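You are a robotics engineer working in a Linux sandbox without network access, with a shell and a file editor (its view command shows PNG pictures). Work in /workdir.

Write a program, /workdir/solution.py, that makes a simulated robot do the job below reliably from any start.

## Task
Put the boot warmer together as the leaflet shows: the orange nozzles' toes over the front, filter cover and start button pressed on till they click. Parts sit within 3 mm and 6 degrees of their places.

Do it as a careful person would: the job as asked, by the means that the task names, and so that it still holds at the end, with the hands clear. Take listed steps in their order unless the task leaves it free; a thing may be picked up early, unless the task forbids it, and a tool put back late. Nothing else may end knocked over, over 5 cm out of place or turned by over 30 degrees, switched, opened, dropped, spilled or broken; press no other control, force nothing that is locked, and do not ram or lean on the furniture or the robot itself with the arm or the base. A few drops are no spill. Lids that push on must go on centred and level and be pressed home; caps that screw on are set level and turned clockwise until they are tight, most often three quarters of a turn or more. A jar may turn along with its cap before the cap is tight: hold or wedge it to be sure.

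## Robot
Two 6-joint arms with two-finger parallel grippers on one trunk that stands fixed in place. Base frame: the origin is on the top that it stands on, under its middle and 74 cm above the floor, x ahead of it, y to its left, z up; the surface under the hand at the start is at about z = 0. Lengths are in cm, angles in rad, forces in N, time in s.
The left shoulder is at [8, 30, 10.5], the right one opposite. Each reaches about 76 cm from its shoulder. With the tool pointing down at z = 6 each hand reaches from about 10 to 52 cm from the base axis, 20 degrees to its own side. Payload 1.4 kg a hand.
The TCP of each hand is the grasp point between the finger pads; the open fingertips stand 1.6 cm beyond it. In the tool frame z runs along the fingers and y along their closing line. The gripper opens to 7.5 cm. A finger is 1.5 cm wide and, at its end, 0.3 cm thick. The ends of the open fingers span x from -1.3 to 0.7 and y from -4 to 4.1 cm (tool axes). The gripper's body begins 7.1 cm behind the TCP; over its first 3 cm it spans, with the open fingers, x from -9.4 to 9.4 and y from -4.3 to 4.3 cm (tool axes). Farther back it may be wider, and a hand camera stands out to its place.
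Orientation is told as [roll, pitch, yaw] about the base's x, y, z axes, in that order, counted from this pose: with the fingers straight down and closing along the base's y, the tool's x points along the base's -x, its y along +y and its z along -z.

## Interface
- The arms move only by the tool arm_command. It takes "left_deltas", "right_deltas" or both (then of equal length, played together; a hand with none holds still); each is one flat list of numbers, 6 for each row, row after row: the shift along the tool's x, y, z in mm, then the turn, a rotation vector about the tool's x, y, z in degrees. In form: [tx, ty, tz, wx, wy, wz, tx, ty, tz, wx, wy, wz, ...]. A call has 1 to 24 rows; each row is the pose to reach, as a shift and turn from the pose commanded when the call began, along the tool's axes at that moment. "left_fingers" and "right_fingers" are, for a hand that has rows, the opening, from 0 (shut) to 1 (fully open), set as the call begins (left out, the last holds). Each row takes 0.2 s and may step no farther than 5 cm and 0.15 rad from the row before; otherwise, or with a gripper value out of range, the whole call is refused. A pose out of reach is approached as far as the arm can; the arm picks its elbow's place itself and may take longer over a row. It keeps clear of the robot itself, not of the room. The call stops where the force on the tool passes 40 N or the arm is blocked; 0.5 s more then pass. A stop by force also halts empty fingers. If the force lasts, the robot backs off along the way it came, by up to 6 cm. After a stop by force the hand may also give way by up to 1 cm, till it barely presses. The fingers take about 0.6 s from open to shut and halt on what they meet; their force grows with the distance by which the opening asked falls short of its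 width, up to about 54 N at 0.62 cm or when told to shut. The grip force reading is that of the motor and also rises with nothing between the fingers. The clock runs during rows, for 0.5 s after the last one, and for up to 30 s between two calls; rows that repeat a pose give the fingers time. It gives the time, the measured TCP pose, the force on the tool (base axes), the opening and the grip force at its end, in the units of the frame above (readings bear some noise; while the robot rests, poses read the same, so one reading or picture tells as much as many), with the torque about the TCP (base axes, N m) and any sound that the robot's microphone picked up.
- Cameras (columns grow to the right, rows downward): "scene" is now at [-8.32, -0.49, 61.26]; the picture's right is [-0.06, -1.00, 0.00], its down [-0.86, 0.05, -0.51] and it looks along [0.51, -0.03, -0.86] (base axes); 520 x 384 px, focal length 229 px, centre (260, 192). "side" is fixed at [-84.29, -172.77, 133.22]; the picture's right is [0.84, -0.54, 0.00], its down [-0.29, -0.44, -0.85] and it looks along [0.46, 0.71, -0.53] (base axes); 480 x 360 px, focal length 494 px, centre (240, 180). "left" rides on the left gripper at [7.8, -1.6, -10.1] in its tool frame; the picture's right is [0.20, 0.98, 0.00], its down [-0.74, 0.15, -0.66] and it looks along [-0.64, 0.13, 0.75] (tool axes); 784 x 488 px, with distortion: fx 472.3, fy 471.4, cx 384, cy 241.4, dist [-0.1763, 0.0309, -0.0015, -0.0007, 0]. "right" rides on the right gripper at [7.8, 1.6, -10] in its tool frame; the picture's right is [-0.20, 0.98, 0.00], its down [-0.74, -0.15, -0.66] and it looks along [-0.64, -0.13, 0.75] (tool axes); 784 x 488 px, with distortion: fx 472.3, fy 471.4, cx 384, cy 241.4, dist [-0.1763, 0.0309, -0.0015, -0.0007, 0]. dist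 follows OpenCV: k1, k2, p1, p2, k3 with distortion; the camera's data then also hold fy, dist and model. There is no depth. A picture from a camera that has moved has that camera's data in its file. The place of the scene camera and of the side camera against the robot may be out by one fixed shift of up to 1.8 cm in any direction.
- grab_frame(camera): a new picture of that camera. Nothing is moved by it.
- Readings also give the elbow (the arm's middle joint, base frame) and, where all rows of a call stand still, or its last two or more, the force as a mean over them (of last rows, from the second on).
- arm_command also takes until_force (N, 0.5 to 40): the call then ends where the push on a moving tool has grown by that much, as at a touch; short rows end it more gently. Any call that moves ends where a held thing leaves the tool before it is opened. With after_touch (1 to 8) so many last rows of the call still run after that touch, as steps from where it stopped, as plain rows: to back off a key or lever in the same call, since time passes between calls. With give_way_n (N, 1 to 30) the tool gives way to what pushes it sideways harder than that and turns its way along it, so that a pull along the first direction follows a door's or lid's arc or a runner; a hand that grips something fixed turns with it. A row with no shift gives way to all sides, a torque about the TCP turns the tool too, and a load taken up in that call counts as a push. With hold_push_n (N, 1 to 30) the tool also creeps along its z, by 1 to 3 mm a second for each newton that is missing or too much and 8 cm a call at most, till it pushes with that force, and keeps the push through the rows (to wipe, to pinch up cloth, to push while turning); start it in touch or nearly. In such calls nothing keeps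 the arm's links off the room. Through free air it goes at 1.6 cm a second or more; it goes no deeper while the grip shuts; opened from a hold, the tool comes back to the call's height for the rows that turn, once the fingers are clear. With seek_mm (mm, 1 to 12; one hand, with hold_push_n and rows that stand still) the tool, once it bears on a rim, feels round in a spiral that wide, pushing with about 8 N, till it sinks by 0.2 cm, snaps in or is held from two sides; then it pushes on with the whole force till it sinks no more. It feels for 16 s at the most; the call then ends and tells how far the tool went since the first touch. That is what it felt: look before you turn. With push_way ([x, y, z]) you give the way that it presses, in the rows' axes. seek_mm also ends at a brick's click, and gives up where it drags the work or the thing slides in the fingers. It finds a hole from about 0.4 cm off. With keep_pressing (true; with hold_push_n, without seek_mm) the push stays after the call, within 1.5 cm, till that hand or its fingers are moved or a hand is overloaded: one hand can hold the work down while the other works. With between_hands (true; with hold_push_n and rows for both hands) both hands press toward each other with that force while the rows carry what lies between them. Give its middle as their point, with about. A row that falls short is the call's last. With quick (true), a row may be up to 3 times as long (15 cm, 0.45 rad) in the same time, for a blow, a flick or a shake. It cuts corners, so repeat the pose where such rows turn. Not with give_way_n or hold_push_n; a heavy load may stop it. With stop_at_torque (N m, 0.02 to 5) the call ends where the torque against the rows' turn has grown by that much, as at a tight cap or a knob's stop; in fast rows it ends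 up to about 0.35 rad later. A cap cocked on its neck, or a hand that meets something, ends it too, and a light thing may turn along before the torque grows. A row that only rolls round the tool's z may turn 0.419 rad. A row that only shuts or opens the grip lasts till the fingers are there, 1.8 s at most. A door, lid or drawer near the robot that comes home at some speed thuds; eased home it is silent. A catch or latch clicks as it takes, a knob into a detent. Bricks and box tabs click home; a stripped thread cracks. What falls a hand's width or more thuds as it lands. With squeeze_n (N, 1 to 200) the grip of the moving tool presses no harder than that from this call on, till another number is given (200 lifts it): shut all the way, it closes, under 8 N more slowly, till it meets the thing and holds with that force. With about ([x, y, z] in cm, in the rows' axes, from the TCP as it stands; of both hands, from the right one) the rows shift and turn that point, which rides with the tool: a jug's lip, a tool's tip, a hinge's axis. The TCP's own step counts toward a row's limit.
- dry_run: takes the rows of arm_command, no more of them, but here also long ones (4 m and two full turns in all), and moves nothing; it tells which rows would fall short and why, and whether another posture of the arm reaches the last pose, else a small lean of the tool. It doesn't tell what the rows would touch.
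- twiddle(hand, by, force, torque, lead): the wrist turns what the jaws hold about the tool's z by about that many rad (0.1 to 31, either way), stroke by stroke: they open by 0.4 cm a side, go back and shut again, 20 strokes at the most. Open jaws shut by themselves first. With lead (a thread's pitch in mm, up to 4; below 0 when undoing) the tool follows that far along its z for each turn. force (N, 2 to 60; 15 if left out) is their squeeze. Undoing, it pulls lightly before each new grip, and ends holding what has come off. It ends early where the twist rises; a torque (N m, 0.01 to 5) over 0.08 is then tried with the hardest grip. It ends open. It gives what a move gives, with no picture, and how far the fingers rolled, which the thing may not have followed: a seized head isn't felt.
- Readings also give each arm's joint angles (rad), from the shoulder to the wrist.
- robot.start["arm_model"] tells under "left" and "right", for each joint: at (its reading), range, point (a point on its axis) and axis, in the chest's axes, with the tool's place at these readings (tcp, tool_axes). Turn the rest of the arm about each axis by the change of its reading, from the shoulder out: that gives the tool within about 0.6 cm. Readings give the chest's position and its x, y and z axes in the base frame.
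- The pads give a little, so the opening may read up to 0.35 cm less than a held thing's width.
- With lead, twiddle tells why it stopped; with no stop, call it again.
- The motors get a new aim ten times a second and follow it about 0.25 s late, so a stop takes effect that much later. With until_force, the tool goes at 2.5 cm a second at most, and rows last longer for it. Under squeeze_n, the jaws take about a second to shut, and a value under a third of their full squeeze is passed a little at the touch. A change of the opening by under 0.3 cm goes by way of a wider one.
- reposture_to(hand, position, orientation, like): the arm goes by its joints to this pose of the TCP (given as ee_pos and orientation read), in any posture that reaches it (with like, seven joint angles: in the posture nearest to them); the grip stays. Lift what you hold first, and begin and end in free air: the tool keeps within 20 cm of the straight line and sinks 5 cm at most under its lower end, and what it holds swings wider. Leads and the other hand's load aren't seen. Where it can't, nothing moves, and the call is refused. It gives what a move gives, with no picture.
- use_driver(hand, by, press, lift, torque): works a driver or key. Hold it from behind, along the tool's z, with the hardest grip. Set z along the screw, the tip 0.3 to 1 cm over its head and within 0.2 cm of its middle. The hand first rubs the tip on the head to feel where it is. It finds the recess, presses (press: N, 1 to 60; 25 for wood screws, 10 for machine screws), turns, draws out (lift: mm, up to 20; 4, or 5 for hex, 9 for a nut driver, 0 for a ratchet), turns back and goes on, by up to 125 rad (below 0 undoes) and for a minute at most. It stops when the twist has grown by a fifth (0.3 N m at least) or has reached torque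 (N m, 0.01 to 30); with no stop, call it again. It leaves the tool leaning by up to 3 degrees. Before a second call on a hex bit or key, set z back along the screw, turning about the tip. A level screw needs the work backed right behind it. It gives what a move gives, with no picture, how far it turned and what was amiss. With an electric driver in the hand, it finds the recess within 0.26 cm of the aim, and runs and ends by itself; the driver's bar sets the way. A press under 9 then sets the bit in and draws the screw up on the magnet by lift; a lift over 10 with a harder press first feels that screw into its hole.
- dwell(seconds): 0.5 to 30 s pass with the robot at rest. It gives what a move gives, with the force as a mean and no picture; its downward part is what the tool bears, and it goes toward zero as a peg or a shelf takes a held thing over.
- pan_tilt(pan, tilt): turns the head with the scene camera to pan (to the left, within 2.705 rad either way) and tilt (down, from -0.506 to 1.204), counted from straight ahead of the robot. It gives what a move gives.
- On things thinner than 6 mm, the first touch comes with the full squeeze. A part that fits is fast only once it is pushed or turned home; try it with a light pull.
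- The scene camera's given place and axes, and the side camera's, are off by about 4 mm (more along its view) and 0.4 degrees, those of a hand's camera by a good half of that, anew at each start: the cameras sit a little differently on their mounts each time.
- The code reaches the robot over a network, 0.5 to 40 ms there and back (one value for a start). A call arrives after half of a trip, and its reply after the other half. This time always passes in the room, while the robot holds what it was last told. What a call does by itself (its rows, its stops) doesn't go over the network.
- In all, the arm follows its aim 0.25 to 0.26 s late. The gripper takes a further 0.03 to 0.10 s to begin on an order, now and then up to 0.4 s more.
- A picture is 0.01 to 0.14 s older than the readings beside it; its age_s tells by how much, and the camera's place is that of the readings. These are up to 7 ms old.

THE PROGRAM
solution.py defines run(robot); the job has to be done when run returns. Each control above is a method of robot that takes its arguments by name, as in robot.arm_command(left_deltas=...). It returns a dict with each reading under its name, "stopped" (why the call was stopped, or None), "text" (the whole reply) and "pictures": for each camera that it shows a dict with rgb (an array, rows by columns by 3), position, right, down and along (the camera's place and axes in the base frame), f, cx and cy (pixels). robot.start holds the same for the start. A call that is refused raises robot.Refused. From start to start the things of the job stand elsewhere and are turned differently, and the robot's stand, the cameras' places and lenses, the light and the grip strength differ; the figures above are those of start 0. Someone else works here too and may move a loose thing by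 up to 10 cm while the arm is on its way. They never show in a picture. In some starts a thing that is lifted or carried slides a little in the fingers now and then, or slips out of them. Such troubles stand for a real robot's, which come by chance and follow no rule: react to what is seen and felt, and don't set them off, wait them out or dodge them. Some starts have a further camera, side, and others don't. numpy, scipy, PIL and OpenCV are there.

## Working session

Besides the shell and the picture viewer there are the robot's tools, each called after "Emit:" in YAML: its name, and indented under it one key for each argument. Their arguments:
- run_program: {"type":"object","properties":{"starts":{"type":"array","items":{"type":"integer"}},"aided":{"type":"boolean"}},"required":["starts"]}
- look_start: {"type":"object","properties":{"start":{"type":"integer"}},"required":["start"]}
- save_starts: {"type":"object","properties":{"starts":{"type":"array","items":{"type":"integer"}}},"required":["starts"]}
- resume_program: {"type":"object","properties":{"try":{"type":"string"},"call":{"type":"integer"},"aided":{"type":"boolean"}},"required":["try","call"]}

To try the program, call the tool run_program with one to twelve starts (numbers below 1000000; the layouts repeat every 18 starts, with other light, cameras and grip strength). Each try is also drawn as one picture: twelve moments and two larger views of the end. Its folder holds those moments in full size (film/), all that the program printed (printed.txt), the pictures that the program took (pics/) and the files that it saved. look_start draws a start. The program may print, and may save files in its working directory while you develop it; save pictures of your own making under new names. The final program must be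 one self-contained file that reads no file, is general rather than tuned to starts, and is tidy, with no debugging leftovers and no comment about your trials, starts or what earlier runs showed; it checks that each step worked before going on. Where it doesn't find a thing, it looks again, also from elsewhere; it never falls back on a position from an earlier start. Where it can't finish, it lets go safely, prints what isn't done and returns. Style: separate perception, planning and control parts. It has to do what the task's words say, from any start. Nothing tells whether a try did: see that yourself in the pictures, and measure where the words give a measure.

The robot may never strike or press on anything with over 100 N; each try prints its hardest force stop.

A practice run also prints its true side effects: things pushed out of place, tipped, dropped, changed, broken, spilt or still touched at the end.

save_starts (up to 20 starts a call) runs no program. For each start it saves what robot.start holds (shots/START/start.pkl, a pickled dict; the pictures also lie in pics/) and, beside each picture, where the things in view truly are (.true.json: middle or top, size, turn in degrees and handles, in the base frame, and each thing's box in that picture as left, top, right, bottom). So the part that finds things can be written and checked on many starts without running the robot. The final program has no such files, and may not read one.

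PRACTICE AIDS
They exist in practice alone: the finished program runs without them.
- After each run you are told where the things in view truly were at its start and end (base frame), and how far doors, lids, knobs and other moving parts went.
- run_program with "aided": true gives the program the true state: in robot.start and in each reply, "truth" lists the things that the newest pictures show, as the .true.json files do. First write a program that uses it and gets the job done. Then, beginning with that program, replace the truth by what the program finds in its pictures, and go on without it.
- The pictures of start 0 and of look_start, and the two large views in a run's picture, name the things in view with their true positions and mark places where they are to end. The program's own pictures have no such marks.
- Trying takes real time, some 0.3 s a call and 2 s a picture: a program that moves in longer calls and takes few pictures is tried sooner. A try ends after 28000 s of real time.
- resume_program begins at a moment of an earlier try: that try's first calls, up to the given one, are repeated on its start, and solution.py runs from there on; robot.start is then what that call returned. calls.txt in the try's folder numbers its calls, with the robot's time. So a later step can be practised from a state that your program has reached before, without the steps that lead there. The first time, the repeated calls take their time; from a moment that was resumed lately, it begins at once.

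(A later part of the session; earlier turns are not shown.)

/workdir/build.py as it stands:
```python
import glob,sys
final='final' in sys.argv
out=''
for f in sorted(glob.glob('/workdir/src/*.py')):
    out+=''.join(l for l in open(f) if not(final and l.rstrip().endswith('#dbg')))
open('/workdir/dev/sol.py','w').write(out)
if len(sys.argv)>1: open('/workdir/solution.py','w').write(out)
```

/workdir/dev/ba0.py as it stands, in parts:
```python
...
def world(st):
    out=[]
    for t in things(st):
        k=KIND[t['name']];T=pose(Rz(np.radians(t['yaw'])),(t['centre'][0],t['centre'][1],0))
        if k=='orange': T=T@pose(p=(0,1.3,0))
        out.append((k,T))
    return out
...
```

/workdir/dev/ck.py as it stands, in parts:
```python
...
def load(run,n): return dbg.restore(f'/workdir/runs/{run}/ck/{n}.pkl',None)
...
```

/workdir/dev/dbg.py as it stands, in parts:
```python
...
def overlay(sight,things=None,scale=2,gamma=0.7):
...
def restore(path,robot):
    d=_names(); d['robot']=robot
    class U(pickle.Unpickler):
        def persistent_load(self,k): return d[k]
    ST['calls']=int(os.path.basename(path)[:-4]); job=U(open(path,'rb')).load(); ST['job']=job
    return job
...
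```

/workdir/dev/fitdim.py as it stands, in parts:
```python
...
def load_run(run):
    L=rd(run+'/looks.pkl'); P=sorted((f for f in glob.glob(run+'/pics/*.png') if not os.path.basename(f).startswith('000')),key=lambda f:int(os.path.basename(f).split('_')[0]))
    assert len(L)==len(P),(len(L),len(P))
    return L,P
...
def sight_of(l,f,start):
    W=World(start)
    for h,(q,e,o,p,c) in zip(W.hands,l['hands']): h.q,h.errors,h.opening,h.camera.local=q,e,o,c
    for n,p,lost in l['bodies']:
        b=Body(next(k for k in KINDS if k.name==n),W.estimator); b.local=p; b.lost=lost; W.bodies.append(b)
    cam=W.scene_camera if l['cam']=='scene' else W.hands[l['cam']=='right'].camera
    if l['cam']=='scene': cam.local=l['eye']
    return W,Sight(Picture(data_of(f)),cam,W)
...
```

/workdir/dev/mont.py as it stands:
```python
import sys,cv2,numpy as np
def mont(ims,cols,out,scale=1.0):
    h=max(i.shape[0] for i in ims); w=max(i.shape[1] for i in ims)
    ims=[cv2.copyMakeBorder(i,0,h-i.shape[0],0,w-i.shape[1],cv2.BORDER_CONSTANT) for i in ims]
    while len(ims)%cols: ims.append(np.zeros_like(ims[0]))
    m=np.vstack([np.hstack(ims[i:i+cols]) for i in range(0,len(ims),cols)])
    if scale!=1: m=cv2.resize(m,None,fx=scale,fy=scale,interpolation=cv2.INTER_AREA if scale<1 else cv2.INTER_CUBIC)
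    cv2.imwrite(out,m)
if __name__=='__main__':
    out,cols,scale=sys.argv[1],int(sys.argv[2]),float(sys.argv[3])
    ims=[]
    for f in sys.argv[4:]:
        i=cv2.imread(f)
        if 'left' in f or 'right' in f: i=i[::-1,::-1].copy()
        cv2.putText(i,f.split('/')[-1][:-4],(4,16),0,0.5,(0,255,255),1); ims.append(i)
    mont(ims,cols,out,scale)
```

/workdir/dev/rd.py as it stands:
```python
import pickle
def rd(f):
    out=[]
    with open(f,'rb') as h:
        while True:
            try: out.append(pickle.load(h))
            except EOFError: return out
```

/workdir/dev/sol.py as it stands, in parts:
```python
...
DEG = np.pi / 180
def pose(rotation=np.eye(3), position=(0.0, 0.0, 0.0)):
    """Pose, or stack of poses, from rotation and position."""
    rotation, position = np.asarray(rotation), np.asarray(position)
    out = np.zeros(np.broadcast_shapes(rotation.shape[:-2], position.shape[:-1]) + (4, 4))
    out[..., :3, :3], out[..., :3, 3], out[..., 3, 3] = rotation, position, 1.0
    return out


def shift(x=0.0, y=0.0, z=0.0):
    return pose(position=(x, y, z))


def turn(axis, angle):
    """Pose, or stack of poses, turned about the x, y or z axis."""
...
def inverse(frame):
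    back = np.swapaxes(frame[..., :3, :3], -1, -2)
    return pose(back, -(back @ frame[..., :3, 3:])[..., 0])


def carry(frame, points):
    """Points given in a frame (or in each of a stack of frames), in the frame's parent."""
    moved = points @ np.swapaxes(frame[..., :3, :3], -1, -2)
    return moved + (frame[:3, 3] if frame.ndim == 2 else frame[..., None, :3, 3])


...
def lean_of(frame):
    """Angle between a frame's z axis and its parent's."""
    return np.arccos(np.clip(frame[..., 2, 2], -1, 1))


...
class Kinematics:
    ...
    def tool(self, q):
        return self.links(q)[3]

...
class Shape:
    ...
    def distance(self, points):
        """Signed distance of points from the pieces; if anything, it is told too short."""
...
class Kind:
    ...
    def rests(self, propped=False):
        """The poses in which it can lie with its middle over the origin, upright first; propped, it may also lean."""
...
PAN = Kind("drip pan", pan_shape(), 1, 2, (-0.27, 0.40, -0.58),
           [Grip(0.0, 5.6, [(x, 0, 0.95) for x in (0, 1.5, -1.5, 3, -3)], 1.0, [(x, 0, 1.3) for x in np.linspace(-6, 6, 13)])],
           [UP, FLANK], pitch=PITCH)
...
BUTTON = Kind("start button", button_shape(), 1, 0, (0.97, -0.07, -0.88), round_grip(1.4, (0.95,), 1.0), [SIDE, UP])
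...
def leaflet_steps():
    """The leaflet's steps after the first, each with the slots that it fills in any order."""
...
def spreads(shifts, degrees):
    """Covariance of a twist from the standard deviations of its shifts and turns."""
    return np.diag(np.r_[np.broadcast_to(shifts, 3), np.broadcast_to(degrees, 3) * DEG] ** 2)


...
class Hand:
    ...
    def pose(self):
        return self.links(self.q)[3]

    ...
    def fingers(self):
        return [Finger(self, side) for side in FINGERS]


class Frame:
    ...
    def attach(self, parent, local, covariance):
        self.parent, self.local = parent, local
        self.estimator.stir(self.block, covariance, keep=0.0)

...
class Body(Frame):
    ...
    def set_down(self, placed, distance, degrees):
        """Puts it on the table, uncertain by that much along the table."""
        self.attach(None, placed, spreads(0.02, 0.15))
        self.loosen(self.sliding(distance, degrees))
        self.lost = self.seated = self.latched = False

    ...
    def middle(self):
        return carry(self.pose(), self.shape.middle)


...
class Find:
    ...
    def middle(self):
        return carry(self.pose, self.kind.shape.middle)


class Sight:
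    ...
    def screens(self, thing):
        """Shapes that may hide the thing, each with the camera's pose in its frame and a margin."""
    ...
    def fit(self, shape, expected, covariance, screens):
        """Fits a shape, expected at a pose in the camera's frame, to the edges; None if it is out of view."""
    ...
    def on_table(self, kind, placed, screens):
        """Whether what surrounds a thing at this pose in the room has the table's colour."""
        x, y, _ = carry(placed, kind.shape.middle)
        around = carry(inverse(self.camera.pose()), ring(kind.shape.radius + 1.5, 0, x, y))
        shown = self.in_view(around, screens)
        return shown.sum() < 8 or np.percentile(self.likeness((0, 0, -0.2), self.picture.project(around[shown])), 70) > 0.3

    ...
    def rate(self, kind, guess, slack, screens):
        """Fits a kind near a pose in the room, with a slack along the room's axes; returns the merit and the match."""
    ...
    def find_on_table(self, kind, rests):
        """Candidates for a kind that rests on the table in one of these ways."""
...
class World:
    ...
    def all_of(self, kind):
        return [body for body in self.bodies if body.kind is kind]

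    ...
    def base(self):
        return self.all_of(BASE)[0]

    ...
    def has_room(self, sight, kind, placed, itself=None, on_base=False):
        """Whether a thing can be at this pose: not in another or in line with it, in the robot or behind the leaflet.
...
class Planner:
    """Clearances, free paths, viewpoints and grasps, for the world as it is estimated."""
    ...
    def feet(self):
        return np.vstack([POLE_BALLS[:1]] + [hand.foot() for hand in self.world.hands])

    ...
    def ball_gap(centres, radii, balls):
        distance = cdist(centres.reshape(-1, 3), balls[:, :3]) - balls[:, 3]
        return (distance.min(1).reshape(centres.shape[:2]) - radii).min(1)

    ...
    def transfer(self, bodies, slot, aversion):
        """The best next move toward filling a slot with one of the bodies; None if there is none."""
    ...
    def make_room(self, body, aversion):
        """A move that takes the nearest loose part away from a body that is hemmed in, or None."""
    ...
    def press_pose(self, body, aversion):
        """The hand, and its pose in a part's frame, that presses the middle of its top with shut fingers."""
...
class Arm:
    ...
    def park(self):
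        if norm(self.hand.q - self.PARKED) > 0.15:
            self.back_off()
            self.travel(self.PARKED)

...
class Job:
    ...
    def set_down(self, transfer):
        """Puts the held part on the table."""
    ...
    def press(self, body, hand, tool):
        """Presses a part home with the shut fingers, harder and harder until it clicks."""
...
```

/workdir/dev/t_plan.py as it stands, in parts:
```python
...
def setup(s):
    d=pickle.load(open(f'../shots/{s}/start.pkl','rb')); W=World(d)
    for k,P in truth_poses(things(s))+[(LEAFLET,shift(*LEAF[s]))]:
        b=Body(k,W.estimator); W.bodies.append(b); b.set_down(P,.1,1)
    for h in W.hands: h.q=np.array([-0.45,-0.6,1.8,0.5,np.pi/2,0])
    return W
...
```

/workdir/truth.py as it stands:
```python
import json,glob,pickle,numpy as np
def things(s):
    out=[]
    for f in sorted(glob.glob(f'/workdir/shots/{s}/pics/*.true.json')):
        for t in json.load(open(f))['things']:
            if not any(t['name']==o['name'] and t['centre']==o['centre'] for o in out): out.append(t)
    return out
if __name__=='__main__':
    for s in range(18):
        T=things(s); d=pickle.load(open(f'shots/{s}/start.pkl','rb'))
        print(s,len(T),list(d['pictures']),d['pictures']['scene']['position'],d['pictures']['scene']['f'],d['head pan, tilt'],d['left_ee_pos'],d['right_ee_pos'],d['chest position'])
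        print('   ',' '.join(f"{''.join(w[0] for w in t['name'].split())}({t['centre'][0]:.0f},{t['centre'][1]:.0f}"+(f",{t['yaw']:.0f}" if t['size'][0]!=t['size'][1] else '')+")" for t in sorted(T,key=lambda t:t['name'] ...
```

```bash
cd /workdir/dev; grep -n "^15[5-9]\|^16[0-1]" ../runs/026_start172/calls.txt | cut -c1-150; python3 - <<'E'
from rd import rd
M=rd('/workdir/runs/026_start172/moves.pkl')
for m in M:
    if m['call'] in(159,): print(m['r']['text'][-400:])
E
cat > exp.py <<'E'
def experiment(robot):
    job=dbg.restore('/workdir/runs/026_start172/ck/160.pkl',robot)
    body=job.world.all_of(BUTTON)[0]
    def truth():
        r=robot.grab_frame(camera='scene'); print([t['foot_top_z'] for t in r['truth'] if t['name']=='start button'],flush=True)
    truth()
    body.latched=False
    old=job.world.hear
    def hear(h,s):
        if s!='None': print('heard',s)
        old(h,s)
    job.world.hear=hear
    try: job.press(body,*job.planner.press_pose(body,job.aversion))
    except Setback as e: print(e)
    job.arms[job.world.hands[0]].park(); truth()
E
cd ..; python3 build.py dev
```

```text
155:155 304.7 s arm_command
156:156 304.7 s grab_frame
157:157 308.4 s arm_command
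158:158 309.7 s arm_command
159:159 311.0 s arm_command
160:160 312.4 s arm_command
161:161 316.0 s arm_command
 -0.2, -0.3]
right_torque: [0.03, 0.04, -0.01]
right_opening: 7.51
right_grip_force: 0.1
right_joint angles: [-0.454, -0.604, 0.0, 1.803, 0.503, 1.567, -0.01]
right_elbow: [-5.69, -24.29, 32.19]
left joints allow a turn about the tool's z of: [2.269, -1.92]
chest position: [-0.01, 0.02, 10.5]
chest axes: [[1.0, 0.0, 0.0], [0.0, 1.0, 0.0], [0.0, 0.0, 1.0]]
head pan, tilt: [0.291, 0.909]
heard: snap
```

Emit:
resume_program:
  try: "026_start172"
  call: 160
  aided: true

```text
start 172: the program ran to its end; ended at 334 s after 15 calls; force stops 0; side effects: none; picture: runs/027_start172/film.png
truly, at the start (base frame, cm): boot warmer base middle [31.3, 13.1, 3.6], turned 30.0 degrees; drip pan middle [27.4, 37.2, 0.8], turned -1.0 degrees; long grey tube middle [7.7, 48.3, 5.2], turned -127.0 degrees; long grey tube middle [45.8, 61.9, 5.2], turned 150.0 degrees; long grey tube middle [11.9, -8.1, 5.2], turned -28.0 degrees; long grey tube middle [45.2, -13.4, 5.2], turned 91.0 degrees; short black tube middle [13.4, 55.4, 3.7], turned 45.0 degrees; orange boot nozzle middle [27.5, 46.1, 3.2], turned -61.0 degrees; teal glove nozzle middle [46.6, 45.6, 3.4], turned -123.0 degrees; short black tube middle [47.4, -23.2, 3.7], turned -136.0 degrees; orange boot nozzle middle [30.3, -14.4, 3.2], turned -73.0 degrees; teal glove nozzle middle [46.7, -6.5, 3.4], turned -94.0 degrees; air filter middle [35.6, -7.8, 1.6], turned 28.0 degrees; cedar cartridge middle [58.9, -6.8, 1.6], turned -176.0 degrees; filter cover middle [35.0, -23.2, 1.9], turned -174.0 degrees; start button middle [16.7, 48.8, 0.9], turned 72.0 degrees
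truly, at the end (base frame, cm): boot warmer base middle [31.3, 13.1, 3.6], turned 30.0 degrees; drip pan middle [29.1, 16.6, 5.8], turned 30.0 degrees; long grey tube middle [7.7, 48.3, 5.2], turned -127.0 degrees; long grey tube middle [45.8, 61.9, 5.2], turned 150.0 degrees; long grey tube middle [11.9, -8.1, 5.2], turned -28.0 degrees; long grey tube middle [45.2, -13.4, 5.2], turned 91.0 degrees; short black tube middle [13.4, 55.4, 3.7], turned 45.0 degrees; orange boot nozzle middle [27.5, 46.1, 3.2], turned -61.0 degrees; teal glove nozzle middle [46.6, 45.6, 3.4], turned -123.0 degrees; short black tube middle [47.4, -23.2, 3.7], turned -136.0 degrees; orange boot nozzle middle [30.3, -14.4, 3.2], turned -73.0 degrees; teal glove nozzle middle [46.7, -6.5, 3.4], turned -94.0 degrees; air filter middle [25.9, 4.3, 6.6], turned 37.0 degrees; cedar cartridge middle [29.6, 6.6, 6.6], turned -175.0 degrees; filter cover middle [27.7, 5.4, 6.9], turned -150.0 degrees; start button middle [42.0, 13.5, 6.0], turned -30.0 degrees
[[5.1, 6.8]]
the start button has not clicked
[[5.1, 6.8]]
```

```bash
cd /workdir; cat runs/027_start172/log.txt | sed -E 's/ +/ /g; s/\[ /[/g' | cut -c1-150; ls runs/027_start172/film runs/027_start172/ov; python3 dev/mont.py v/a.png 2 0.6 runs/027_start172/ov/000.jpg runs/026_start172/ov/058.jpg
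```

```text
#161 314 l n2 [42.39 13.6 12.09] lag [0.06 0.03 0.12] [-0.1 -0.2 -0. ] F [-2 0 -1] o7.51 g0 {'fingers': 1.0} 
#162 LOOK 0 left base:0.92/0.1 pan:0.58/0.1 teal:0.94/0.7 butto:0.96/1.0 | err base[-0.03 0.04 -0.14]t0/0.1
#163 317 l n3 [42.3 13.59 11.97] lag [-0.03 0.05 0.01] [-0. 0.1 -0. ] F [0 0 0] o0.0 g9 {'n': 40, 'fingers': 0.0} 
#164 319 l n4 [42.4 13.44 9.23] lag [0.03 -0.13 -0.02] [-0. 0.1 0.2] F [3 -2 2] o0.0 g9 
#165 320 l n5 [42.3 13.64 8.12] lag [-0.02 -0.09 -0.07] [0.1 0.4 0.3] F [2 -1 3] o0.0 g10 
#166 322 l n5 [42.26 13.59 8.01] lag [0.41 -0.31 1.89] [-1.3 -2.6 -0.1] F [0 0 7] o0.0 g9 
#167 323 l n4 [42.24 13.59 7.92] lag [0.82 -0.49 3.37] [-2.4 -4.4 -0.1] F [-1 0 14] o0.0 g9 
#168 324 l n4 [42.24 13.59 7.82] lag [1.24 -0.71 4.79] [-3.4 -6.4 0. ] F [-2 2 17] o0.0 g10 
#169 326 l n4 [42.16 13.64 7.7 ] lag [1.63 -0.91 6.18] [-4.2 -7.9 0. ] F [-1 1 24] o0.0 g9 
#170 327 l n4 [42.06 13.66 7.16] lag [1.98 -1.14 7.12] [-4.8 -9.1 -0. ] F [-2 1 28] o0.0 g9 
#171 329 l n8 [42.25 13.56 8.05] lag [0.19 -0.1 0.89] [-0.8 -1.2 -0. ] F [-1 -1 4] o0.0 g9 
#172 331 l n4 [41.98 13.68 10.69] lag [-0.08 0.01 0.03] [-0.2 -0.1 -0.1] F [-3 2 -1] o0.0 g9 
#173 334 l n16 [33.31 43.77 38.92] lag [0.01 -0.07 -0.17] [0. 0.3 0.1] F [2 -2 5] o0.0 g9 
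runs/027_start172/film:
00_0s.png
01_24s.png
02_51s.png
03_76s.png
04_97s.png
05_121s.png
06_150s.png
07_184s.png
08_218s.png
09_280s.png
10_312s.png
11_334s.png

runs/027_start172/ov:
000.jpg
```

View /workdir/v/a.png

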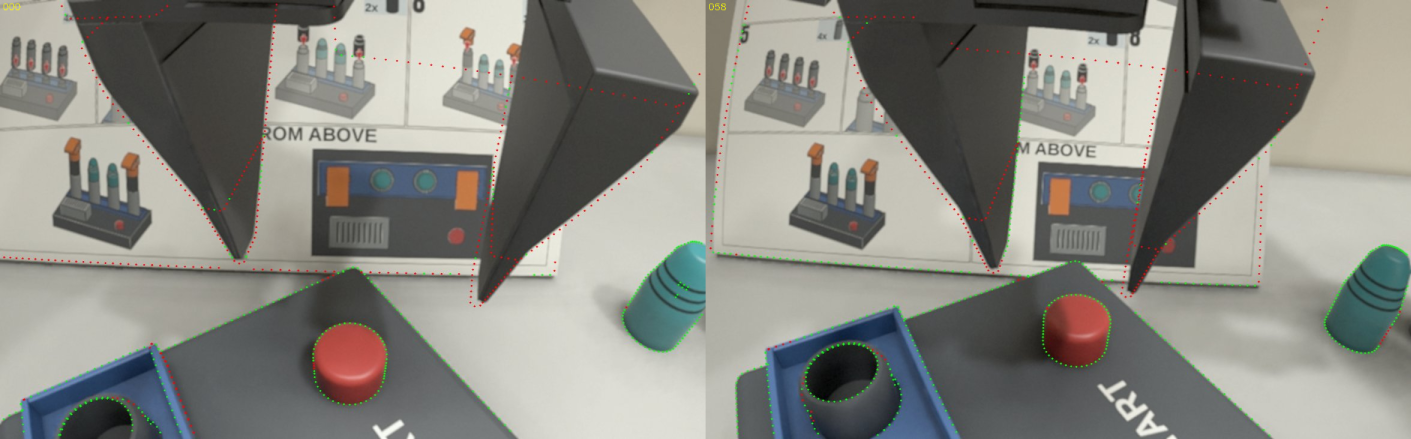

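```bash
cd /workdir/dev; rm exp.py; cat > t_fing.py <<'E'
from fitdim import *
dbg.LOG[0]=open('/dev/null','w')
start=pickle.load(open('/workdir/shots/0/start.pkl','rb'))
for run in sorted(glob.glob('/workdir/runs/02[56]_*')):
    L,Pp=load_run(run); out=[]
    for cam in('left','right'):
        idx=[i for i,l in enumerate(L) if l['cam']==cam and l['hands'][cam=='right'][2]>4.9]
        s_=''
        for i in [idx[min(3,len(idx)-1)],idx[len(idx)//3],idx[-1]]:
            W,s=sight_of(L[i],Pp[i],start); H=W.hands[cam=='right']; r=[]
            for f in H.fingers():
                E=inverse(s.camera.pose())@f.pose(); m0=s.fit(f.shape,E,spreads(0.001,0.01),s.screens(f)); m=s.fit(f.shape,E,spreads(0.25,0.3),s.screens(f))
                if m and m0: r.append(np.r_[m0.support,m.support,dbg.tw(inverse(E)@m.pose)[:3]])
            r=np.mean(r,0); s_+=f' {r[0]:.2f}>{r[1]:.2f}[{r[2]:+.2f} {r[3]:+.2f} {r[4]:+.2f}]'
        out.append(cam[0]+s_)
    print(run[-3:],*out,sep='  |  ',flush=True)
E
timeout 500 python3 t_fing.py; grep -m7 "LOOK" ../runs/026_start172/log.txt | sed -E 's/ (grey|black|teal|orang|air|cedar|cover|pan|butto):[0-9./*?]+//g' | cut -c1-150
```

```text
162  |  l 0.49>0.69[-0.03 -0.00 +0.01] 0.49>0.68[-0.02 +0.00 +0.00] 0.50>0.70[-0.05 +0.01 +0.02]  |  r 0.57>0.64[-0.03 -0.01 +0.05] 0.54>0.67[-0.04 -0.01 +0.03] 0.46>0.65[-0.05 -0.00 +0.03]
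163  |  l 0.49>0.63[-0.02 -0.01 +0.02] 0.46>0.63[-0.05 -0.01 +0.06] 0.41>0.63[+0.00 +0.02 +0.04]  |  r 0.57>0.68[-0.02 +0.02 +0.01] 0.57>0.69[-0.01 +0.01 +0.01] 0.48>0.66[-0.03 +0.03 +0.03]
164  |  l 0.50>0.66[-0.02 +0.00 +0.00] 0.54>0.68[-0.05 -0.00 +0.04] 0.47>0.67[-0.05 +0.01 +0.01]  |  r 0.49>0.63[-0.03 -0.00 +0.04] 0.34>0.58[-0.15 -0.09 +0.10] 0.35>0.55[+0.27 +0.11 -0.42]
165  |  l 0.44>0.61[-0.03 -0.00 +0.06] 0.48>0.65[-0.02 +0.01 +0.01] 0.42>0.64[-0.04 +0.03 +0.01]  |  r 0.48>0.65[-0.05 +0.00 +0.02] 0.45>0.62[-0.04 +0.02 -0.01] 0.43>0.64[-0.11 +0.02 +0.15]
166  |  l 0.57>0.71[-0.03 -0.01 +0.04] 0.42>0.74[-0.04 -0.03 +0.03] 0.43>0.74[-0.03 -0.04 +0.02]  |  r 0.56>0.63[-0.01 +0.02 -0.01] 0.48>0.57[+0.14 +0.09 -0.30] 0.51>0.63[-0.17 +0.04 +0.25]
167  |  l 0.40>0.68[-0.01 -0.00 -0.00] 0.41>0.67[-0.01 -0.00 -0.00] 0.40>0.66[-0.04 -0.01 +0.02]  |  r 0.58>0.56[+0.19 +0.14 -0.32] 0.54>0.69[-0.01 +0.00 -0.01] 0.54>0.67[-0.01 +0.01 -0.01]
168  |  l 0.47>0.64[-0.04 -0.02 +0.01] 0.32>0.60[-0.04 -0.03 +0.02] 0.38>0.62[-0.06 -0.02 +0.04]  |  r 0.51>0.64[-0.12 +0.01 +0.16] 0.53>0.67[-0.16 -0.05 +0.17] 0.57>0.60[+0.10 +0.10 -0.13]
169  |  l 0.51>0.61[-0.03 -0.03 +0.05] 0.50>0.68[-0.02 -0.02 +0.01] 0.42>0.67[-0.00 -0.02 -0.01]  |  r 0.58>0.69[-0.01 +0.02 +0.00] 0.47>0.67[-0.13 +0.03 +0.22] 0.48>0.65[+0.00 +0.03 -0.01]
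170  |  l 0.51>0.61[-0.06 -0.01 +0.05] 0.54>0.61[-0.03 -0.01 +0.01] 0.50>0.61[-0.03 -0.01 -0.00]  |  r 0.52>0.66[-0.15 +0.03 +0.25] 0.54>0.64[-0.00 +0.01 +0.01] 0.48>0.53[+0.17 +0.13 -0.31]
171  |  l 0.47>0.65[-0.03 -0.00 +0.02] 0.43>0.66[-0.01 -0.00 -0.00] 0.48>0.66[-0.06 +0.01 +0.03]  |  r 0.53>0.66[-0.00 +0.01 +0.00] 0.45>0.69[-0.00 -0.00 -0.03] 0.53>0.66[-0.00 +0.01 +0.00]
172  |  l 0.22>0.64[-0.02 -0.06 -0.18] 0.14>0.61[-0.16 +0.04 -0.11] 0.15>0.61[-0.10 +0.01 -0.15]  |  r 0.53>0.61[+0.01 +0.03 +0.00] 0.50>0.63[-0.18 +0.02 +0.32] 0.44>0.60[-0.03 +0.01 +0.03]
173  |  l 0.51>0.65[+0.00 +0.00 -0.01] 0.54>0.64[-0.04 -0.00 +0.02] 0.47>0.61[-0.05 +0.02 +0.01]  |  r 0.57>0.60[+0.19 +0.14 -0.31] 0.46>0.56[-0.22 -0.13 +0.14] 0.47>0.65[-0.04 -0.01 +0.04]
174  |  l 0.47>0.68[-0.02 +0.02 +0.02] 0.45>0.64[+0.04 +0.04 -0.06] 0.53>0.66[-0.07 +0.02 +0.04]  |  r 0.52>0.65[+0.01 +0.02 -0.01] 0.45>0.59[+0.10 +0.09 -0.20] 0.50>0.65[-0.01 +0.01 +0.02]
175  |  l 0.54>0.66[-0.04 +0.01 +0.03] 0.40>0.67[-0.04 +0.02 +0.03] 0.40>0.68[-0.06 +0.05 +0.01]  |  r 0.57>0.68[-0.02 +0.01 +0.00] 0.49>0.65[-0.03 +0.02 -0.01] 0.39>0.67[-0.03 +0.03 +0.03]
176  |  l 0.46>0.65[-0.02 -0.01 +0.04] 0.43>0.70[-0.04 -0.00 +0.02] 0.42>0.65[-0.02 +0.02 +0.01]  |  r 0.53>0.60[+0.16 +0.18 -0.32] 0.40>0.59[-0.04 +0.02 +0.02] 0.40>0.63[-0.03 +0.03 +0.01]
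177  |  l 0.51>0.63[-0.05 +0.00 +0.02] 0.44>0.62[-0.01 -0.00 +0.00] 0.43>0.65[+0.03 +0.01 -0.06]  |  r 0.53>0.66[-0.01 +0.01 +0.01] 0.46>0.67[-0.04 +0.02 -0.00] 0.40>0.57[+0.22 -0.27 +0.20]
178  |  l 0.54>0.64[-0.02 -0.02 +0.02] 0.53>0.64[-0.02 -0.02 +0.02] 0.51>0.64[+0.00 -0.03 +0.01]  |  r 0.52>0.66[+0.01 +0.02 -0.02] 0.45>0.70[+0.01 +0.03 -0.02] 0.39>0.67[+0.06 +0.02 -0.03]
179  |  l 0.50>0.64[-0.00 +0.00 -0.01] 0.50>0.62[-0.00 -0.01 -0.00] 0.53>0.64[-0.00 +0.01 +0.00]  |  r 0.60>0.69[+0.11 +0.09 -0.20] 0.52>0.70[-0.24 +0.01 +0.26] 0.55>0.64[+0.18 +0.16 -0.31]
#7 LOOK 0 scene  
#9 LOOK 1 right fing:0.98/0.4 fing:0.96/0.4 base:0.91/0.8 | err base[ 0.17 -0.1  -0.15]t0/0.2 grey[  4.13 -56.39  -0.03]t0/0.0 grey[ -0.5  -75.26  -0.
#11 LOOK 2 right fing:0.60/0.7 fing:0.67/0.6 base:0.86/0.8 [ALIAS pan 0.84/0.6>0.82/0.5] | err base[ 0.16 -0.07 -0.15]t0/0.3 grey[  4.13 -56.39  -0.03
#13 LOOK 3 right fing:0.61/0.7 fing:0.72/0.6 base:0.87/0.8 | err base[ 0.   -0.03 -0.14]t0/0.3 grey[38.13 14.23 -0.03]t0/0.0
#16 LOOK 4 left fing:0.61/0.7 fing:0.67/0.6 base:0.90/0.8 | err base[-0.   -0.05 -0.14]t0/0.2 grey[38.16 14.07 -0.03]t0/0.0
#18 LOOK 5 left fing:0.64/0.6 fing:0.41/0.6 base:0.84/0.8 | err base[-0.03 -0.04 -0.14]t0/0.2 grey[38.1  13.99 -0.03]t0/0.0
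#20 LOOK 6 left fing:0.63/0.6 fing:0.29/0.6 base:0.92/0.8 | err base[-0.06  0.01 -0.14]t0/0.2 grey[38.03 14.09 -0.03]t0/0.0
```

```bash
cd /workdir; sed -n 1,97p src/20_models.py; grep -n "def finger_shape" -A16 src/20_models.py
```

```text
# ======================================================================================
# Models of the parts and of the robot
# ======================================================================================

def ring(radius, z, x=0.0, y=0.0, corners=40):
    angle = np.arange(corners) * 2 * np.pi / corners
    return np.c_[x + radius * np.cos(angle), y + radius * np.sin(angle), np.full(corners, z)]


def lathe(profile, x=0.0, y=0.0, corners=40):
    return np.vstack([ring(radius, z, x, y, corners) for radius, z in profile])


def box(xs, ys, zs):
    return np.array(list(itertools.product(xs, ys, zs)), float)


def rounded(points, radius):
    """Corners of the hull of balls about the points."""
    around, rise = np.meshgrid((np.arange(12) + 0.5) * np.pi / 6, (np.arange(6) - 2.5) * np.pi / 6)
    ball = np.stack([np.cos(around) * np.cos(rise), np.sin(around) * np.cos(rise), np.sin(rise)], -1)
    return (points[:, None] + radius * ball.reshape(-1, 3) / np.cos(np.pi / 12) ** 2).reshape(-1, 3)


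def rectangle(xs, ys, z):
    """Loop that runs counter-clockwise seen from above."""
    return np.array([(xs[0], ys[0], z), (xs[1], ys[0], z), (xs[1], ys[1], z), (xs[0], ys[1], z)])


def spread(starts, ends, gap):
    """Evenly spaced samples on line segments: segment index, point and step."""
    counts = np.maximum(1, np.round(norm(ends - starts) / gap)).astype(int)
    index = np.repeat(np.arange(len(starts)), counts)
    rank = np.arange(len(index)) - np.repeat(np.cumsum(counts) - counts, counts) + 0.5
    steps = ((ends - starts) / counts[:, None])[index]
    return index, starts[index] + steps * rank[:, None], steps


def thin_out(points, cell):
    return points[np.unique(np.round(points / cell), axis=0, return_index=True)[1]]


@dataclass
class Piece:
    """Convex piece of a shape; the corners of a sharp one show as edges in pictures."""
    corners: np.ndarray
    sharp: bool = False
    is_round: bool = False


@dataclass
class Mark:
    """Closed line on a piece: the rim of a hole or a printed figure.

    shade is 1 if the side to the left of the line is darker, -1 if lighter, 0 if unknown.
    width is that of the figure, which a picture has to resolve.
    """
    loop: np.ndarray
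    normal: np.ndarray
    piece: int = 0
    shade: int = 1
    width: float = np.inf


class Shape:
    """Convex pieces with marks on them, sampled along every edge that can show in a picture."""

    def __init__(self, pieces, marks=(), gap=0.3):
        self.pieces, self.planes, rows = pieces, [], []
        for number, piece in enumerate(pieces):
            hull = ConvexHull(piece.corners)
            normals = hull.equations[:, :3]
            self.planes.append(np.unique(hull.equations.round(4), axis=0))
            face, corner = np.nonzero(hull.neighbors > np.arange(len(normals))[:, None])
            other = hull.neighbors[face, corner]
            flatness = (normals[face] * normals[other]).sum(1)
            ends = [piece.corners[hull.simplices[face, (corner + k) % 3]] for k in (1, 2)]
            edge, points, steps = spread(*ends, gap)
            row = (points, steps, normals[face][edge], normals[other][edge], (flatness[edge] < 0.5) & piece.sharp,
                   np.full(len(edge), number), np.zeros(len(edge)), np.full(len(edge), np.inf))
            rows.append([column[flatness[edge] < 0.99999] for column in row])
        for mark in marks:
            edge, points, steps = spread(mark.loop, np.roll(mark.loop, -1, 0), gap)
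            normals = np.broadcast_to(mark.normal, mark.loop.shape)[edge]
            rows.append((points, steps, normals, normals, np.ones(len(edge), bool),
                         *(np.full(len(edge), value) for value in (mark.piece, mark.shade, mark.width))))
        (self.points, self.steps, self.normal_a, self.normal_b, self.drawn, self.piece_of,
         self.shade, self.width) = (np.concatenate(column) for column in zip(*rows))
        bounds = np.array([(piece.corners.min(0), piece.corners.max(0)) for piece in pieces])
        self.centres, self.halves = bounds.mean(1), (bounds[:, 1] - bounds[:, 0]) / 2
        self.low, self.high = bounds[:, 0].min(0), bounds[:, 1].max(0)
        self.middle, self.radius = (self.low + self.high) / 2, norm(self.high - self.low) / 2
        self.skin = thin_out(self.points, max(0.7, self.radius / 4))
        self.templates = {}

227:def finger_shape(side):
228-    """Finger with its pad in the plane y = 0 of the tool, lying toward side * y."""
229-    knee = [(0.65, 0.74, -1.18), (0.65, 0, -1.18), (-2.95, 0.07, -1.18), (-2.95, 0.5, -1.18)]
230-    tip = [(0.62, 0, 1.52), (0.62, 0.28, 1.52), (-0.61, 0, 1.48), (-0.61, 0.15, 1.48)]
231-    root = [(0.6, 2.35, -4.9), (0.65, 2.4, -6.3), (0.65, 0.3, -6.3), (-7.7, 0.4, -6.5), (-7.7, 1.0, -6.5),
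232-            (-1.5, 2.4, -6.5)]
233-    rack = box((-7.0, 0.8), (-3.9 if side < 0 else 0.0, 2.3), (-8.0, -6.4 if side < 0 else -7.0))
234-    return Shape([Piece(np.array(corners) * [1, side, 1]) for corners in (tip + knee, knee + root, rack)], gap=0.2)
235-
236-
237-def leaflet_shape():
238-    """The leaflet's board, which leans back from its foot toward +x."""
239-    board = carry(turn("y", 35 * DEG), box((0, 0.2), (-21.7, 21.7), (0, 30.7)))
240-    return Shape([Piece(board)], gap=0.6)
241-
242-
243-@dataclass
```

```bash
cd /workdir/dev; cat > t_x.py <<'E'
from fitdim import *
dbg.LOG[0]=open('/dev/null','w')
start=pickle.load(open('/workdir/shots/0/start.pkl','rb'))
ims=[]
for run,n in (('026_start172',4),('026_start173',4)):
    L,Pp=load_run('/workdir/runs/'+run)
    W,s=sight_of(L[n],Pp[n],start); H=W.hands[L[n]['cam']=='right']
    ims.append(dbg.overlay(s,H.fingers(),scale=1.5,gamma=0.55)[:500,250:1100])
cv2.imwrite('/workdir/v/a.png',np.hstack(ims))
E
python3 t_x.py
```

```text
(no output)
```

View /workdir/v/a.png

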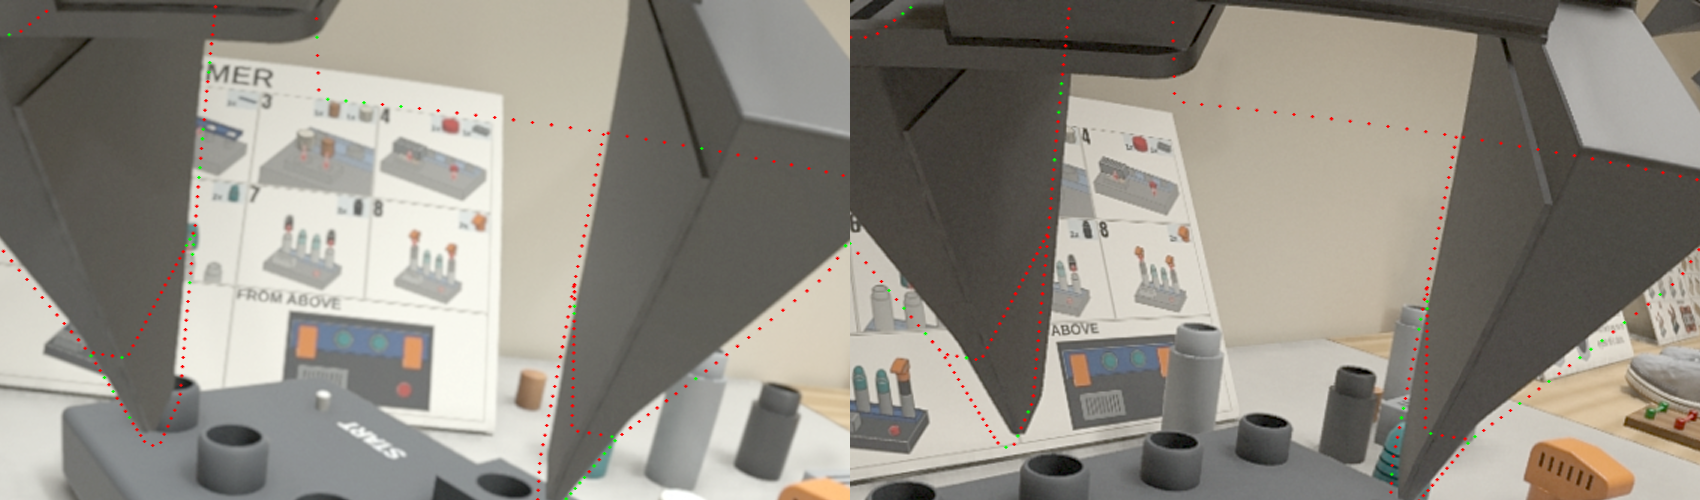

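```bash
cd /workdir/dev; cat t_fall.py; cat truth.py | head -30; sed -n '/^def pan_shape/,/^def finger_shape/p' ../src/20_models.py
```

```text
from t_plan import *
def trial(s,kind,ri,rng):
    W=setup(s); PL=Planner(W); base=W.base; slot=None
    for step in leaflet_steps():
        if any(sl.kind is kind for sl in step):
            c=[sl for sl in step if sl.kind is kind]; slot=c[rng.integers(len(c))]; break
        for sl in step:
            b=[b for b in W.all_of(sl.kind) if b.parent is None]
            if b: b[0].attach(base,sl.seat,np.eye(6))
    c=W.all_of(kind); b=c[rng.integers(len(c))]; p0=b.middle()
    for _ in range(100):
        P=shift(*(p0[:2]+rng.normal(0,4,2)))@turn('z',rng.uniform(0,7))@kind.rests()[ri]
        if PL.elbow_room(b,carry(P,kind.shape.skin)[None],3.)[0]>0.5: break
    b.set_down(P,.1,1); out=[]; t0=time.time()
    for n in range(6):
        T=PL.transfer([b],slot,lambda *a:0) or PL.make_room(b,lambda *a:0)
        if T is None: out.append('FAIL'); break
        out.append(('' if T.body is b else 'room')+f"{T.hand.name[0]}{np.degrees(np.arccos(-T.grasp.tool[2,2])):.0f}>{np.degrees(lean_of(T.goal)):.0f}/{T.cost:.0f}")
        if T.slot: break
        T.body.set_down(T.goal,.1,1)
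    else: out.append('LOOP')
    return f"{s}@{P[0,3]:.0f},{P[1,3]:.0f}:{' '.join(out)} {time.time()-t0:.0f}s"
if __name__=='__main__':
    rng=np.random.default_rng(int(sys.argv[1])); N=int(sys.argv[2])
    for spec in sys.argv[3:]:
        name,ri=spec.split(':'); print(spec,' | '.join(trial(int(rng.integers(18)),globals()[name],int(ri),rng) for _ in range(N)),flush=True)
def pan_shape():
    length, width, wall, height = 14.0, 2.8, 0.25, 1.56
    boxes = [box((-length, length), (-width, width), (0, PAN_FLOOR))]
    for side in (1, -1):
        boxes.append(box((-length, length), (side * width, side * (width - wall)), (0, height)))
        boxes.append(box((side * length, side * (length - wall)), (-width, width), (0, height)))
    holes = [Mark(ring(1.73, PAN_FLOOR, x), UP, shade=0) for x, _ in SPIGOTS]
    return Shape([Piece(corners) for corners in boxes], holes + [mouth(1.73, x, shade=0) for x, _ in SPIGOTS])


def tube_shape(length):
    neck = [(1.63, length - NECK), (1.63, length - 0.45), (1.31, length)]
    return Shape([turned_piece([(BARREL, 0), (BARREL, length - NECK)]), turned_piece(neck)],
                 [Mark(ring(1.29, length), UP, 1), mouth(SOCKET)])


def teal_shape():
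    profile = np.array([(BARREL, 0), (BARREL, 3.2), (1.39, 6.0), (0.98, 6.67), (0.7, 6.8)])
    stripes = []
    for z, shade in itertools.product((3.7, 4.4, 5.1), (1, -1)):
        z -= 0.09 * shade
        loop = ring(np.interp(z, profile[:, 1], profile[:, 0]), z)
        stripes.append(Mark(loop, unit(loop * [1, 1, 0]) + 0.2 * UP, shade=shade, width=0.18))
    return Shape([turned_piece(profile)], stripes + [mouth(SOCKET)])


def orange_shape():
    """The boot nozzle; its toe points along -y."""
    side = [(1.97, 2.87), (1.93, 5.55), (1.39, 6.13), (-1.23, 6.32), (-4.46, 5.48), (-4.52, 4.25), (-1.98, 2.87)]
    head = np.array([(x, y, z) for y, z in side for x in (-1.76, 1.76)])
    return Shape([turned_piece([(BARREL, 0), (BARREL, 2.9)]), Piece(head)], [mouth(SOCKET)])


def button_shape():
    profile = [(1.36, 0), (1.41, 0.05), (1.41, 1.41), (1.34, 1.6), (1.23, 1.69), (1.08, 1.72)]
    return Shape([turned_piece(profile)], [mouth(0.5)], gap=0.2)


def cover_shape():
    slots = [Mark(rectangle((x - 0.15, x + 0.15), (-1.75, 1.75), 3.8), UP, width=0.3)
             for x in 0.9 * np.arange(-4, 5)]
    rim = Mark(rectangle((-4.6, 4.6), (-2.3, 2.3), 0)[::-1], -UP, shade=0)
    return Shape([Piece(box((-4.93, 4.93), (-2.635, 2.635), (0, 3.78)), sharp=True)], slots + [rim])


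def finger_shape(side):cat: truth.py: No such file or directory
```

```bash
cd /workdir/dev; sed -n 1,30p t_plan.py; cat > t_moved.py <<'E'
from t_plan import *
def gap(W,b,P):
    g=9
    for o in W.bodies:
        if o is not b and o.parent is None:
            g=min(g,o.shape.distance(carry(inverse(o.pose())@P,b.shape.points[::5])).min(), b.shape.distance(carry(inverse(P)@o.pose(),o.shape.points[::5])).min())
    return g
def trial(s,kind,rng,least=1.0,movebase=False):
    W=setup(s); PL=Planner(W); base=W.base; slot=None
    for step in leaflet_steps():
        if any(sl.kind is kind for sl in step):
            c=[sl for sl in step if sl.kind is kind]; slot=c[rng.integers(len(c))]; break
        for sl in step:
            b=[b for b in W.all_of(sl.kind) if b.parent is None]
            if b: b[0].attach(base,sl.seat,np.eye(6))
    c=W.all_of(kind); b=c[rng.integers(len(c))]; m=base if movebase else b
    for _ in range(200):
        a,d=rng.uniform(0,7),rng.uniform(5,10)
        P=shift(d*np.cos(a),d*np.sin(a))@m.pose()@turn('z',rng.normal(0,.07))
        sk=carry(P,m.shape.skin)
        if gap(W,m,P)>least and PL.ball_gap(sk[None],0.,PL.feet())[0]>0 and sk[:,0].max()<64 and sk[:,0].min()>0: break
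    else: return None
    m.set_down(P,.1,1); out=[]; t0=time.time(); g=gap(W,m,P); gb=base.shape.distance(carry(inverse(base.pose())@b.pose(),b.shape.points[::5])).min()
    for n in range(6):
        T=PL.transfer([b],slot,lambda *a:0) or PL.make_room(b,lambda *a:0)
        if T is None: out.append('FAIL'); break
        out.append(('' if T.body is b else 'room')+f"{T.hand.name[0]}{np.degrees(np.arccos(-T.grasp.tool[2,2])):.0f}w{T.grasp.width:.1f}/{T.cost:.0f}")
        if T.slot: break
        T.body.set_down(T.goal,.1,1)
    else: out.append('LOOP')
    return f"{s}@{b.middle()[0]:.0f},{b.middle()[1]:.0f} gap {g:.1f} base {gb:.1f}: {' '.join(out)} {time.time()-t0:.0f}s"
if __name__=='__main__':
    rng=np.random.default_rng(int(sys.argv[1])); N=int(sys.argv[2])
    for spec in sys.argv[3:]:
        name,_,mb=spec.partition(':'); R=[trial(i%18,globals()[name],rng,movebase=bool(mb)) for i in range(N)]; R=[r for r in R if r]
        bad=[r for r in R if 'FAIL' in r or 'LOOP' in r]
        print(spec,len(bad),'of',len(R),'room',sum('room' in r for r in R),'|',' | '.join(bad),flush=True)
E
cd ..; python3 build.py; cd dev; (timeout 570 python3 t_moved.py 1 54 PAN COVER > v1.txt &) ; timeout 570 python3 t_moved.py 2 36 BUTTON CEDAR FILTER GREY TEAL BLACK > v2.txt; cat v1.txt v2.txt
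```

```text
from t_det import *
LEAF={0:(55,-12),1:(55,10),2:(55,7),3:(55,3),4:(55,3),5:(56,-14),6:(54,-20),7:(56,7),8:(54,-4),9:(50,-15),10:(54,20),11:(56,-6),12:(55,16),13:(51,-6),14:(49,-7),15:(55,-11),16:(56,-25),17:(55,-9)}
def park(h): return np.array([-0.45*h.kinematics.sense*(-1 if h.name=='left' else 1)*1,-0.6,1.8,0.5,np.pi/2,0])
def setup(s):
    d=pickle.load(open(f'../shots/{s}/start.pkl','rb')); W=World(d)
    for k,P in truth_poses(things(s))+[(LEAFLET,shift(*LEAF[s]))]:
        b=Body(k,W.estimator); W.bodies.append(b); b.set_down(P,.1,1)
    for h in W.hands: h.q=np.array([-0.45,-0.6,1.8,0.5,np.pi/2,0])
    return W
if __name__=='__main__':
  for s in map(int,sys.argv[1:]):
    W=setup(s); PL=Planner(W); out=[]; t0=time.time(); tp=0
    if len(W.bodies)<17: print('only',len(W.bodies))
    for step in leaflet_steps():
        slots=list(step)
        while slots:
            bodies=[b for b in W.bodies if b.parent is None and any(b.kind is sl.kind for sl in slots)]
            if not all(any(b.kind is sl.kind for b in bodies) for sl in slots): out.append('NOPART'); break
            slot=PL.hardest_slot(slots,bodies)
            T=PL.transfer([b for b in bodies if b.kind is slot.kind],slot,lambda *a:0)
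            if T is None: out.append(f'FAIL-{slot.kind.name}'); slots.remove(slot); continue
            h=T.hand; t=time.time(); q0=h.q; h.opening=T.grasp.wide; flag=''
            p=PL.path(h,h.joints(T.pick_pose()@shift(z=-STANDOFF))); flag+='' if p else '!A'
            h.q=h.joints(shift(z=LIFT)@T.pick_pose()); h.held=T.body; h.opening=T.grasp.width; T.body.attach(h,inverse(T.grasp.tool),np.eye(6))
            p=PL.path(h,h.joints(shift(z=(slot.depth+HOVER) if T.slot else LIFT)@T.goal@T.grasp.tool)); flag+='' if p else '!B'
            h.held=None; h.opening=T.grasp.loose; base=W.all_of(BASE)[0]
            if T.slot: T.body.attach(base,inverse(base.pose())@T.goal@shift(z=-slot.drop),np.eye(6)); slot.part=T.body; slots.remove(slot)
            else: T.body.set_down(T.goal,.1,1)
            h.q=h.joints(T.goal@T.grasp.tool@shift(z=-STANDOFF)); p=PL.path(h,q0); flag+='' if p else '!C'; h.q=q0; tp+=time.time()-t
            out.append(f"{slot.kind.name[:3]}{'' if T.slot else '>T'}:{h.name[0]}{np.degrees(np.arccos(-T.grasp.tool[2,2])):.0f}/{T.cost:.1f}{flag}")
PAN 1 of 51 room 3 | 7@33,25 gap 2.0 base 2.0: rooml0w6.5/4 FAIL 19s
COVER 1 of 54 room 3 | 4@16,-31 gap 8.1 base 25.4: FAIL 9s
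BUTTON 0 of 36 room 0 | 
CEDAR 0 of 36 room 1 | 
FILTER 1 of 36 room 2 | 15@12,-29 gap 6.2 base 12.2: roomr10w4.0/4 FAIL 58s
GREY 0 of 36 room 0 | 
TEAL 0 of 36 room 0 | 
BLACK 0 of 36 room 0 | 
```

```bash
cd /workdir/dev; cat > t_x.py <<'E'
from fitdim import *
dbg.LOG[0]=open('/dev/null','w')
start=pickle.load(open('/workdir/shots/0/start.pkl','rb'))
L,Pp=load_run('/workdir/runs/026_start171')
ims=[]
for n in (11,20,21):
    W,s=sight_of(L[n],Pp[n],start); b=W.all_of(PAN)[0]; b.lost=True; dbg.CAND.clear()
    F=s.find_on_table(PAN,PAN.rests())
    print(n,'cands',[(np.round(carry(c[1],PAN.shape.middle),1).tolist(),round(np.degrees(lean_of(c[1]))),round(c[2],2),round(c[3],2),round(float(c[4]),2),round(float(c[5]),2)) for c in sorted(dbg.CAND,key=lambda c:-c[5])[:5]])
    print('  finds',[(np.round(f.middle(),1).tolist(),round(np.degrees(lean_of(f.pose))),round(float(f.merit),2),W.has_room(s,PAN,f.pose)) for f in sorted(F,key=lambda f:-f.merit)[:5]])
    T=shift(41.5,9.0)@turn('z',2*DEG); mer,m=s.rate(PAN,T,spreads(.3,1),s.screens(None)); print('  truth',mer,m.support,m.shown,s.on_table(PAN,T,s.screens(None)),W.has_room(s,PAN,T))
    b.local=s.camera.pose()@m.pose; ims.append(cv2.resize(dbg.overlay(s,[b],scale=1),(600,400)))
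cv2.imwrite('/workdir/v/a.png',np.hstack(ims))
E
python3 t_x.py
```

```text
11 cands [([41.2, 8.6, 0.8], 0, 0.83, np.float64(1.0), 0.71, 0.83), ([41.2, 8.6, 0.8], 0, 0.83, np.float64(1.0), 0.74, 0.83), ([37.3, 8.6, 0.8], 0, 0.83, np.float64(1.0), 0.72, 0.83), ([45.1, 8.6, 0.8], 0, 0.83, np.float64(1.0), 0.7, 0.83), ([43.8, 8.6, 0.8], 180, 0.8, np.float64(1.0), 0.62, 0.8)]
  finds [([41.4, 9.0, 0.8], 0, 0.83, True), ([41.4, 9.0, 0.8], 0, 0.83, True), ([41.2, 9.0, 0.8], 0, 0.83, True), ([41.6, 9.1, 0.8], 0, 0.83, True), ([40.7, 9.0, 0.8], 180, 0.8, True)]
  truth 0.8361364414775468 0.8361364414775468 1.0 True True
20 cands [([41.2, 9.9, 0.8], 0, 0.66, np.float64(0.95), 0.69, 0.66), ([45.1, 9.9, 0.8], 180, 0.66, np.float64(0.93), 0.68, 0.66), ([41.2, 9.9, 0.8], 180, 0.64, np.float64(0.93), 0.68, 0.64), ([41.2, 9.9, 0.8], 0, 0.62, np.float64(0.95), 0.66, 0.62), ([30.8, 8.6, 0.8], 0, 0.61, np.float64(0.66), 0.72, 0.59)]
  finds [([41.7, 9.0, 0.8], 0, 0.66, True), ([41.6, 9.1, 0.8], 180, 0.66, True), ([41.5, 9.2, 0.8], 180, 0.64, True), ([41.8, 9.0, 0.8], 0, 0.62, True), ([34.1, 8.9, 0.8], 0, 0.59, True)]
  truth 0.6557563741272976 0.6557563741272976 0.9506172839506173 True True
21 cands [([45.1, 9.9, 0.8], 0, 0.95, np.float64(0.82), 0.67, 0.95), ([41.2, 8.6, 0.8], 0, 0.95, np.float64(0.82), 0.69, 0.95), ([41.2, 8.6, 0.8], 0, 0.95, np.float64(0.82), 0.67, 0.95), ([37.3, 8.6, 0.8], 0, 0.95, np.float64(0.82), 0.68, 0.95), ([43.8, 8.6, 0.8], 180, 0.84, np.float64(0.85), 0.71, 0.84)]
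  finds [([41.5, 9.1, 0.8], 0, 0.95, True), ([41.5, 9.1, 0.8], 0, 0.95, True), ([41.5, 9.1, 0.8], 0, 0.95, True), ([41.4, 9.1, 0.8], 0, 0.95, True), ([41.4, 9.0, 0.8], 180, 0.84, True)]
  truth 0.9504915714189818 0.9504915714189818 0.8223684210526315 True True
```

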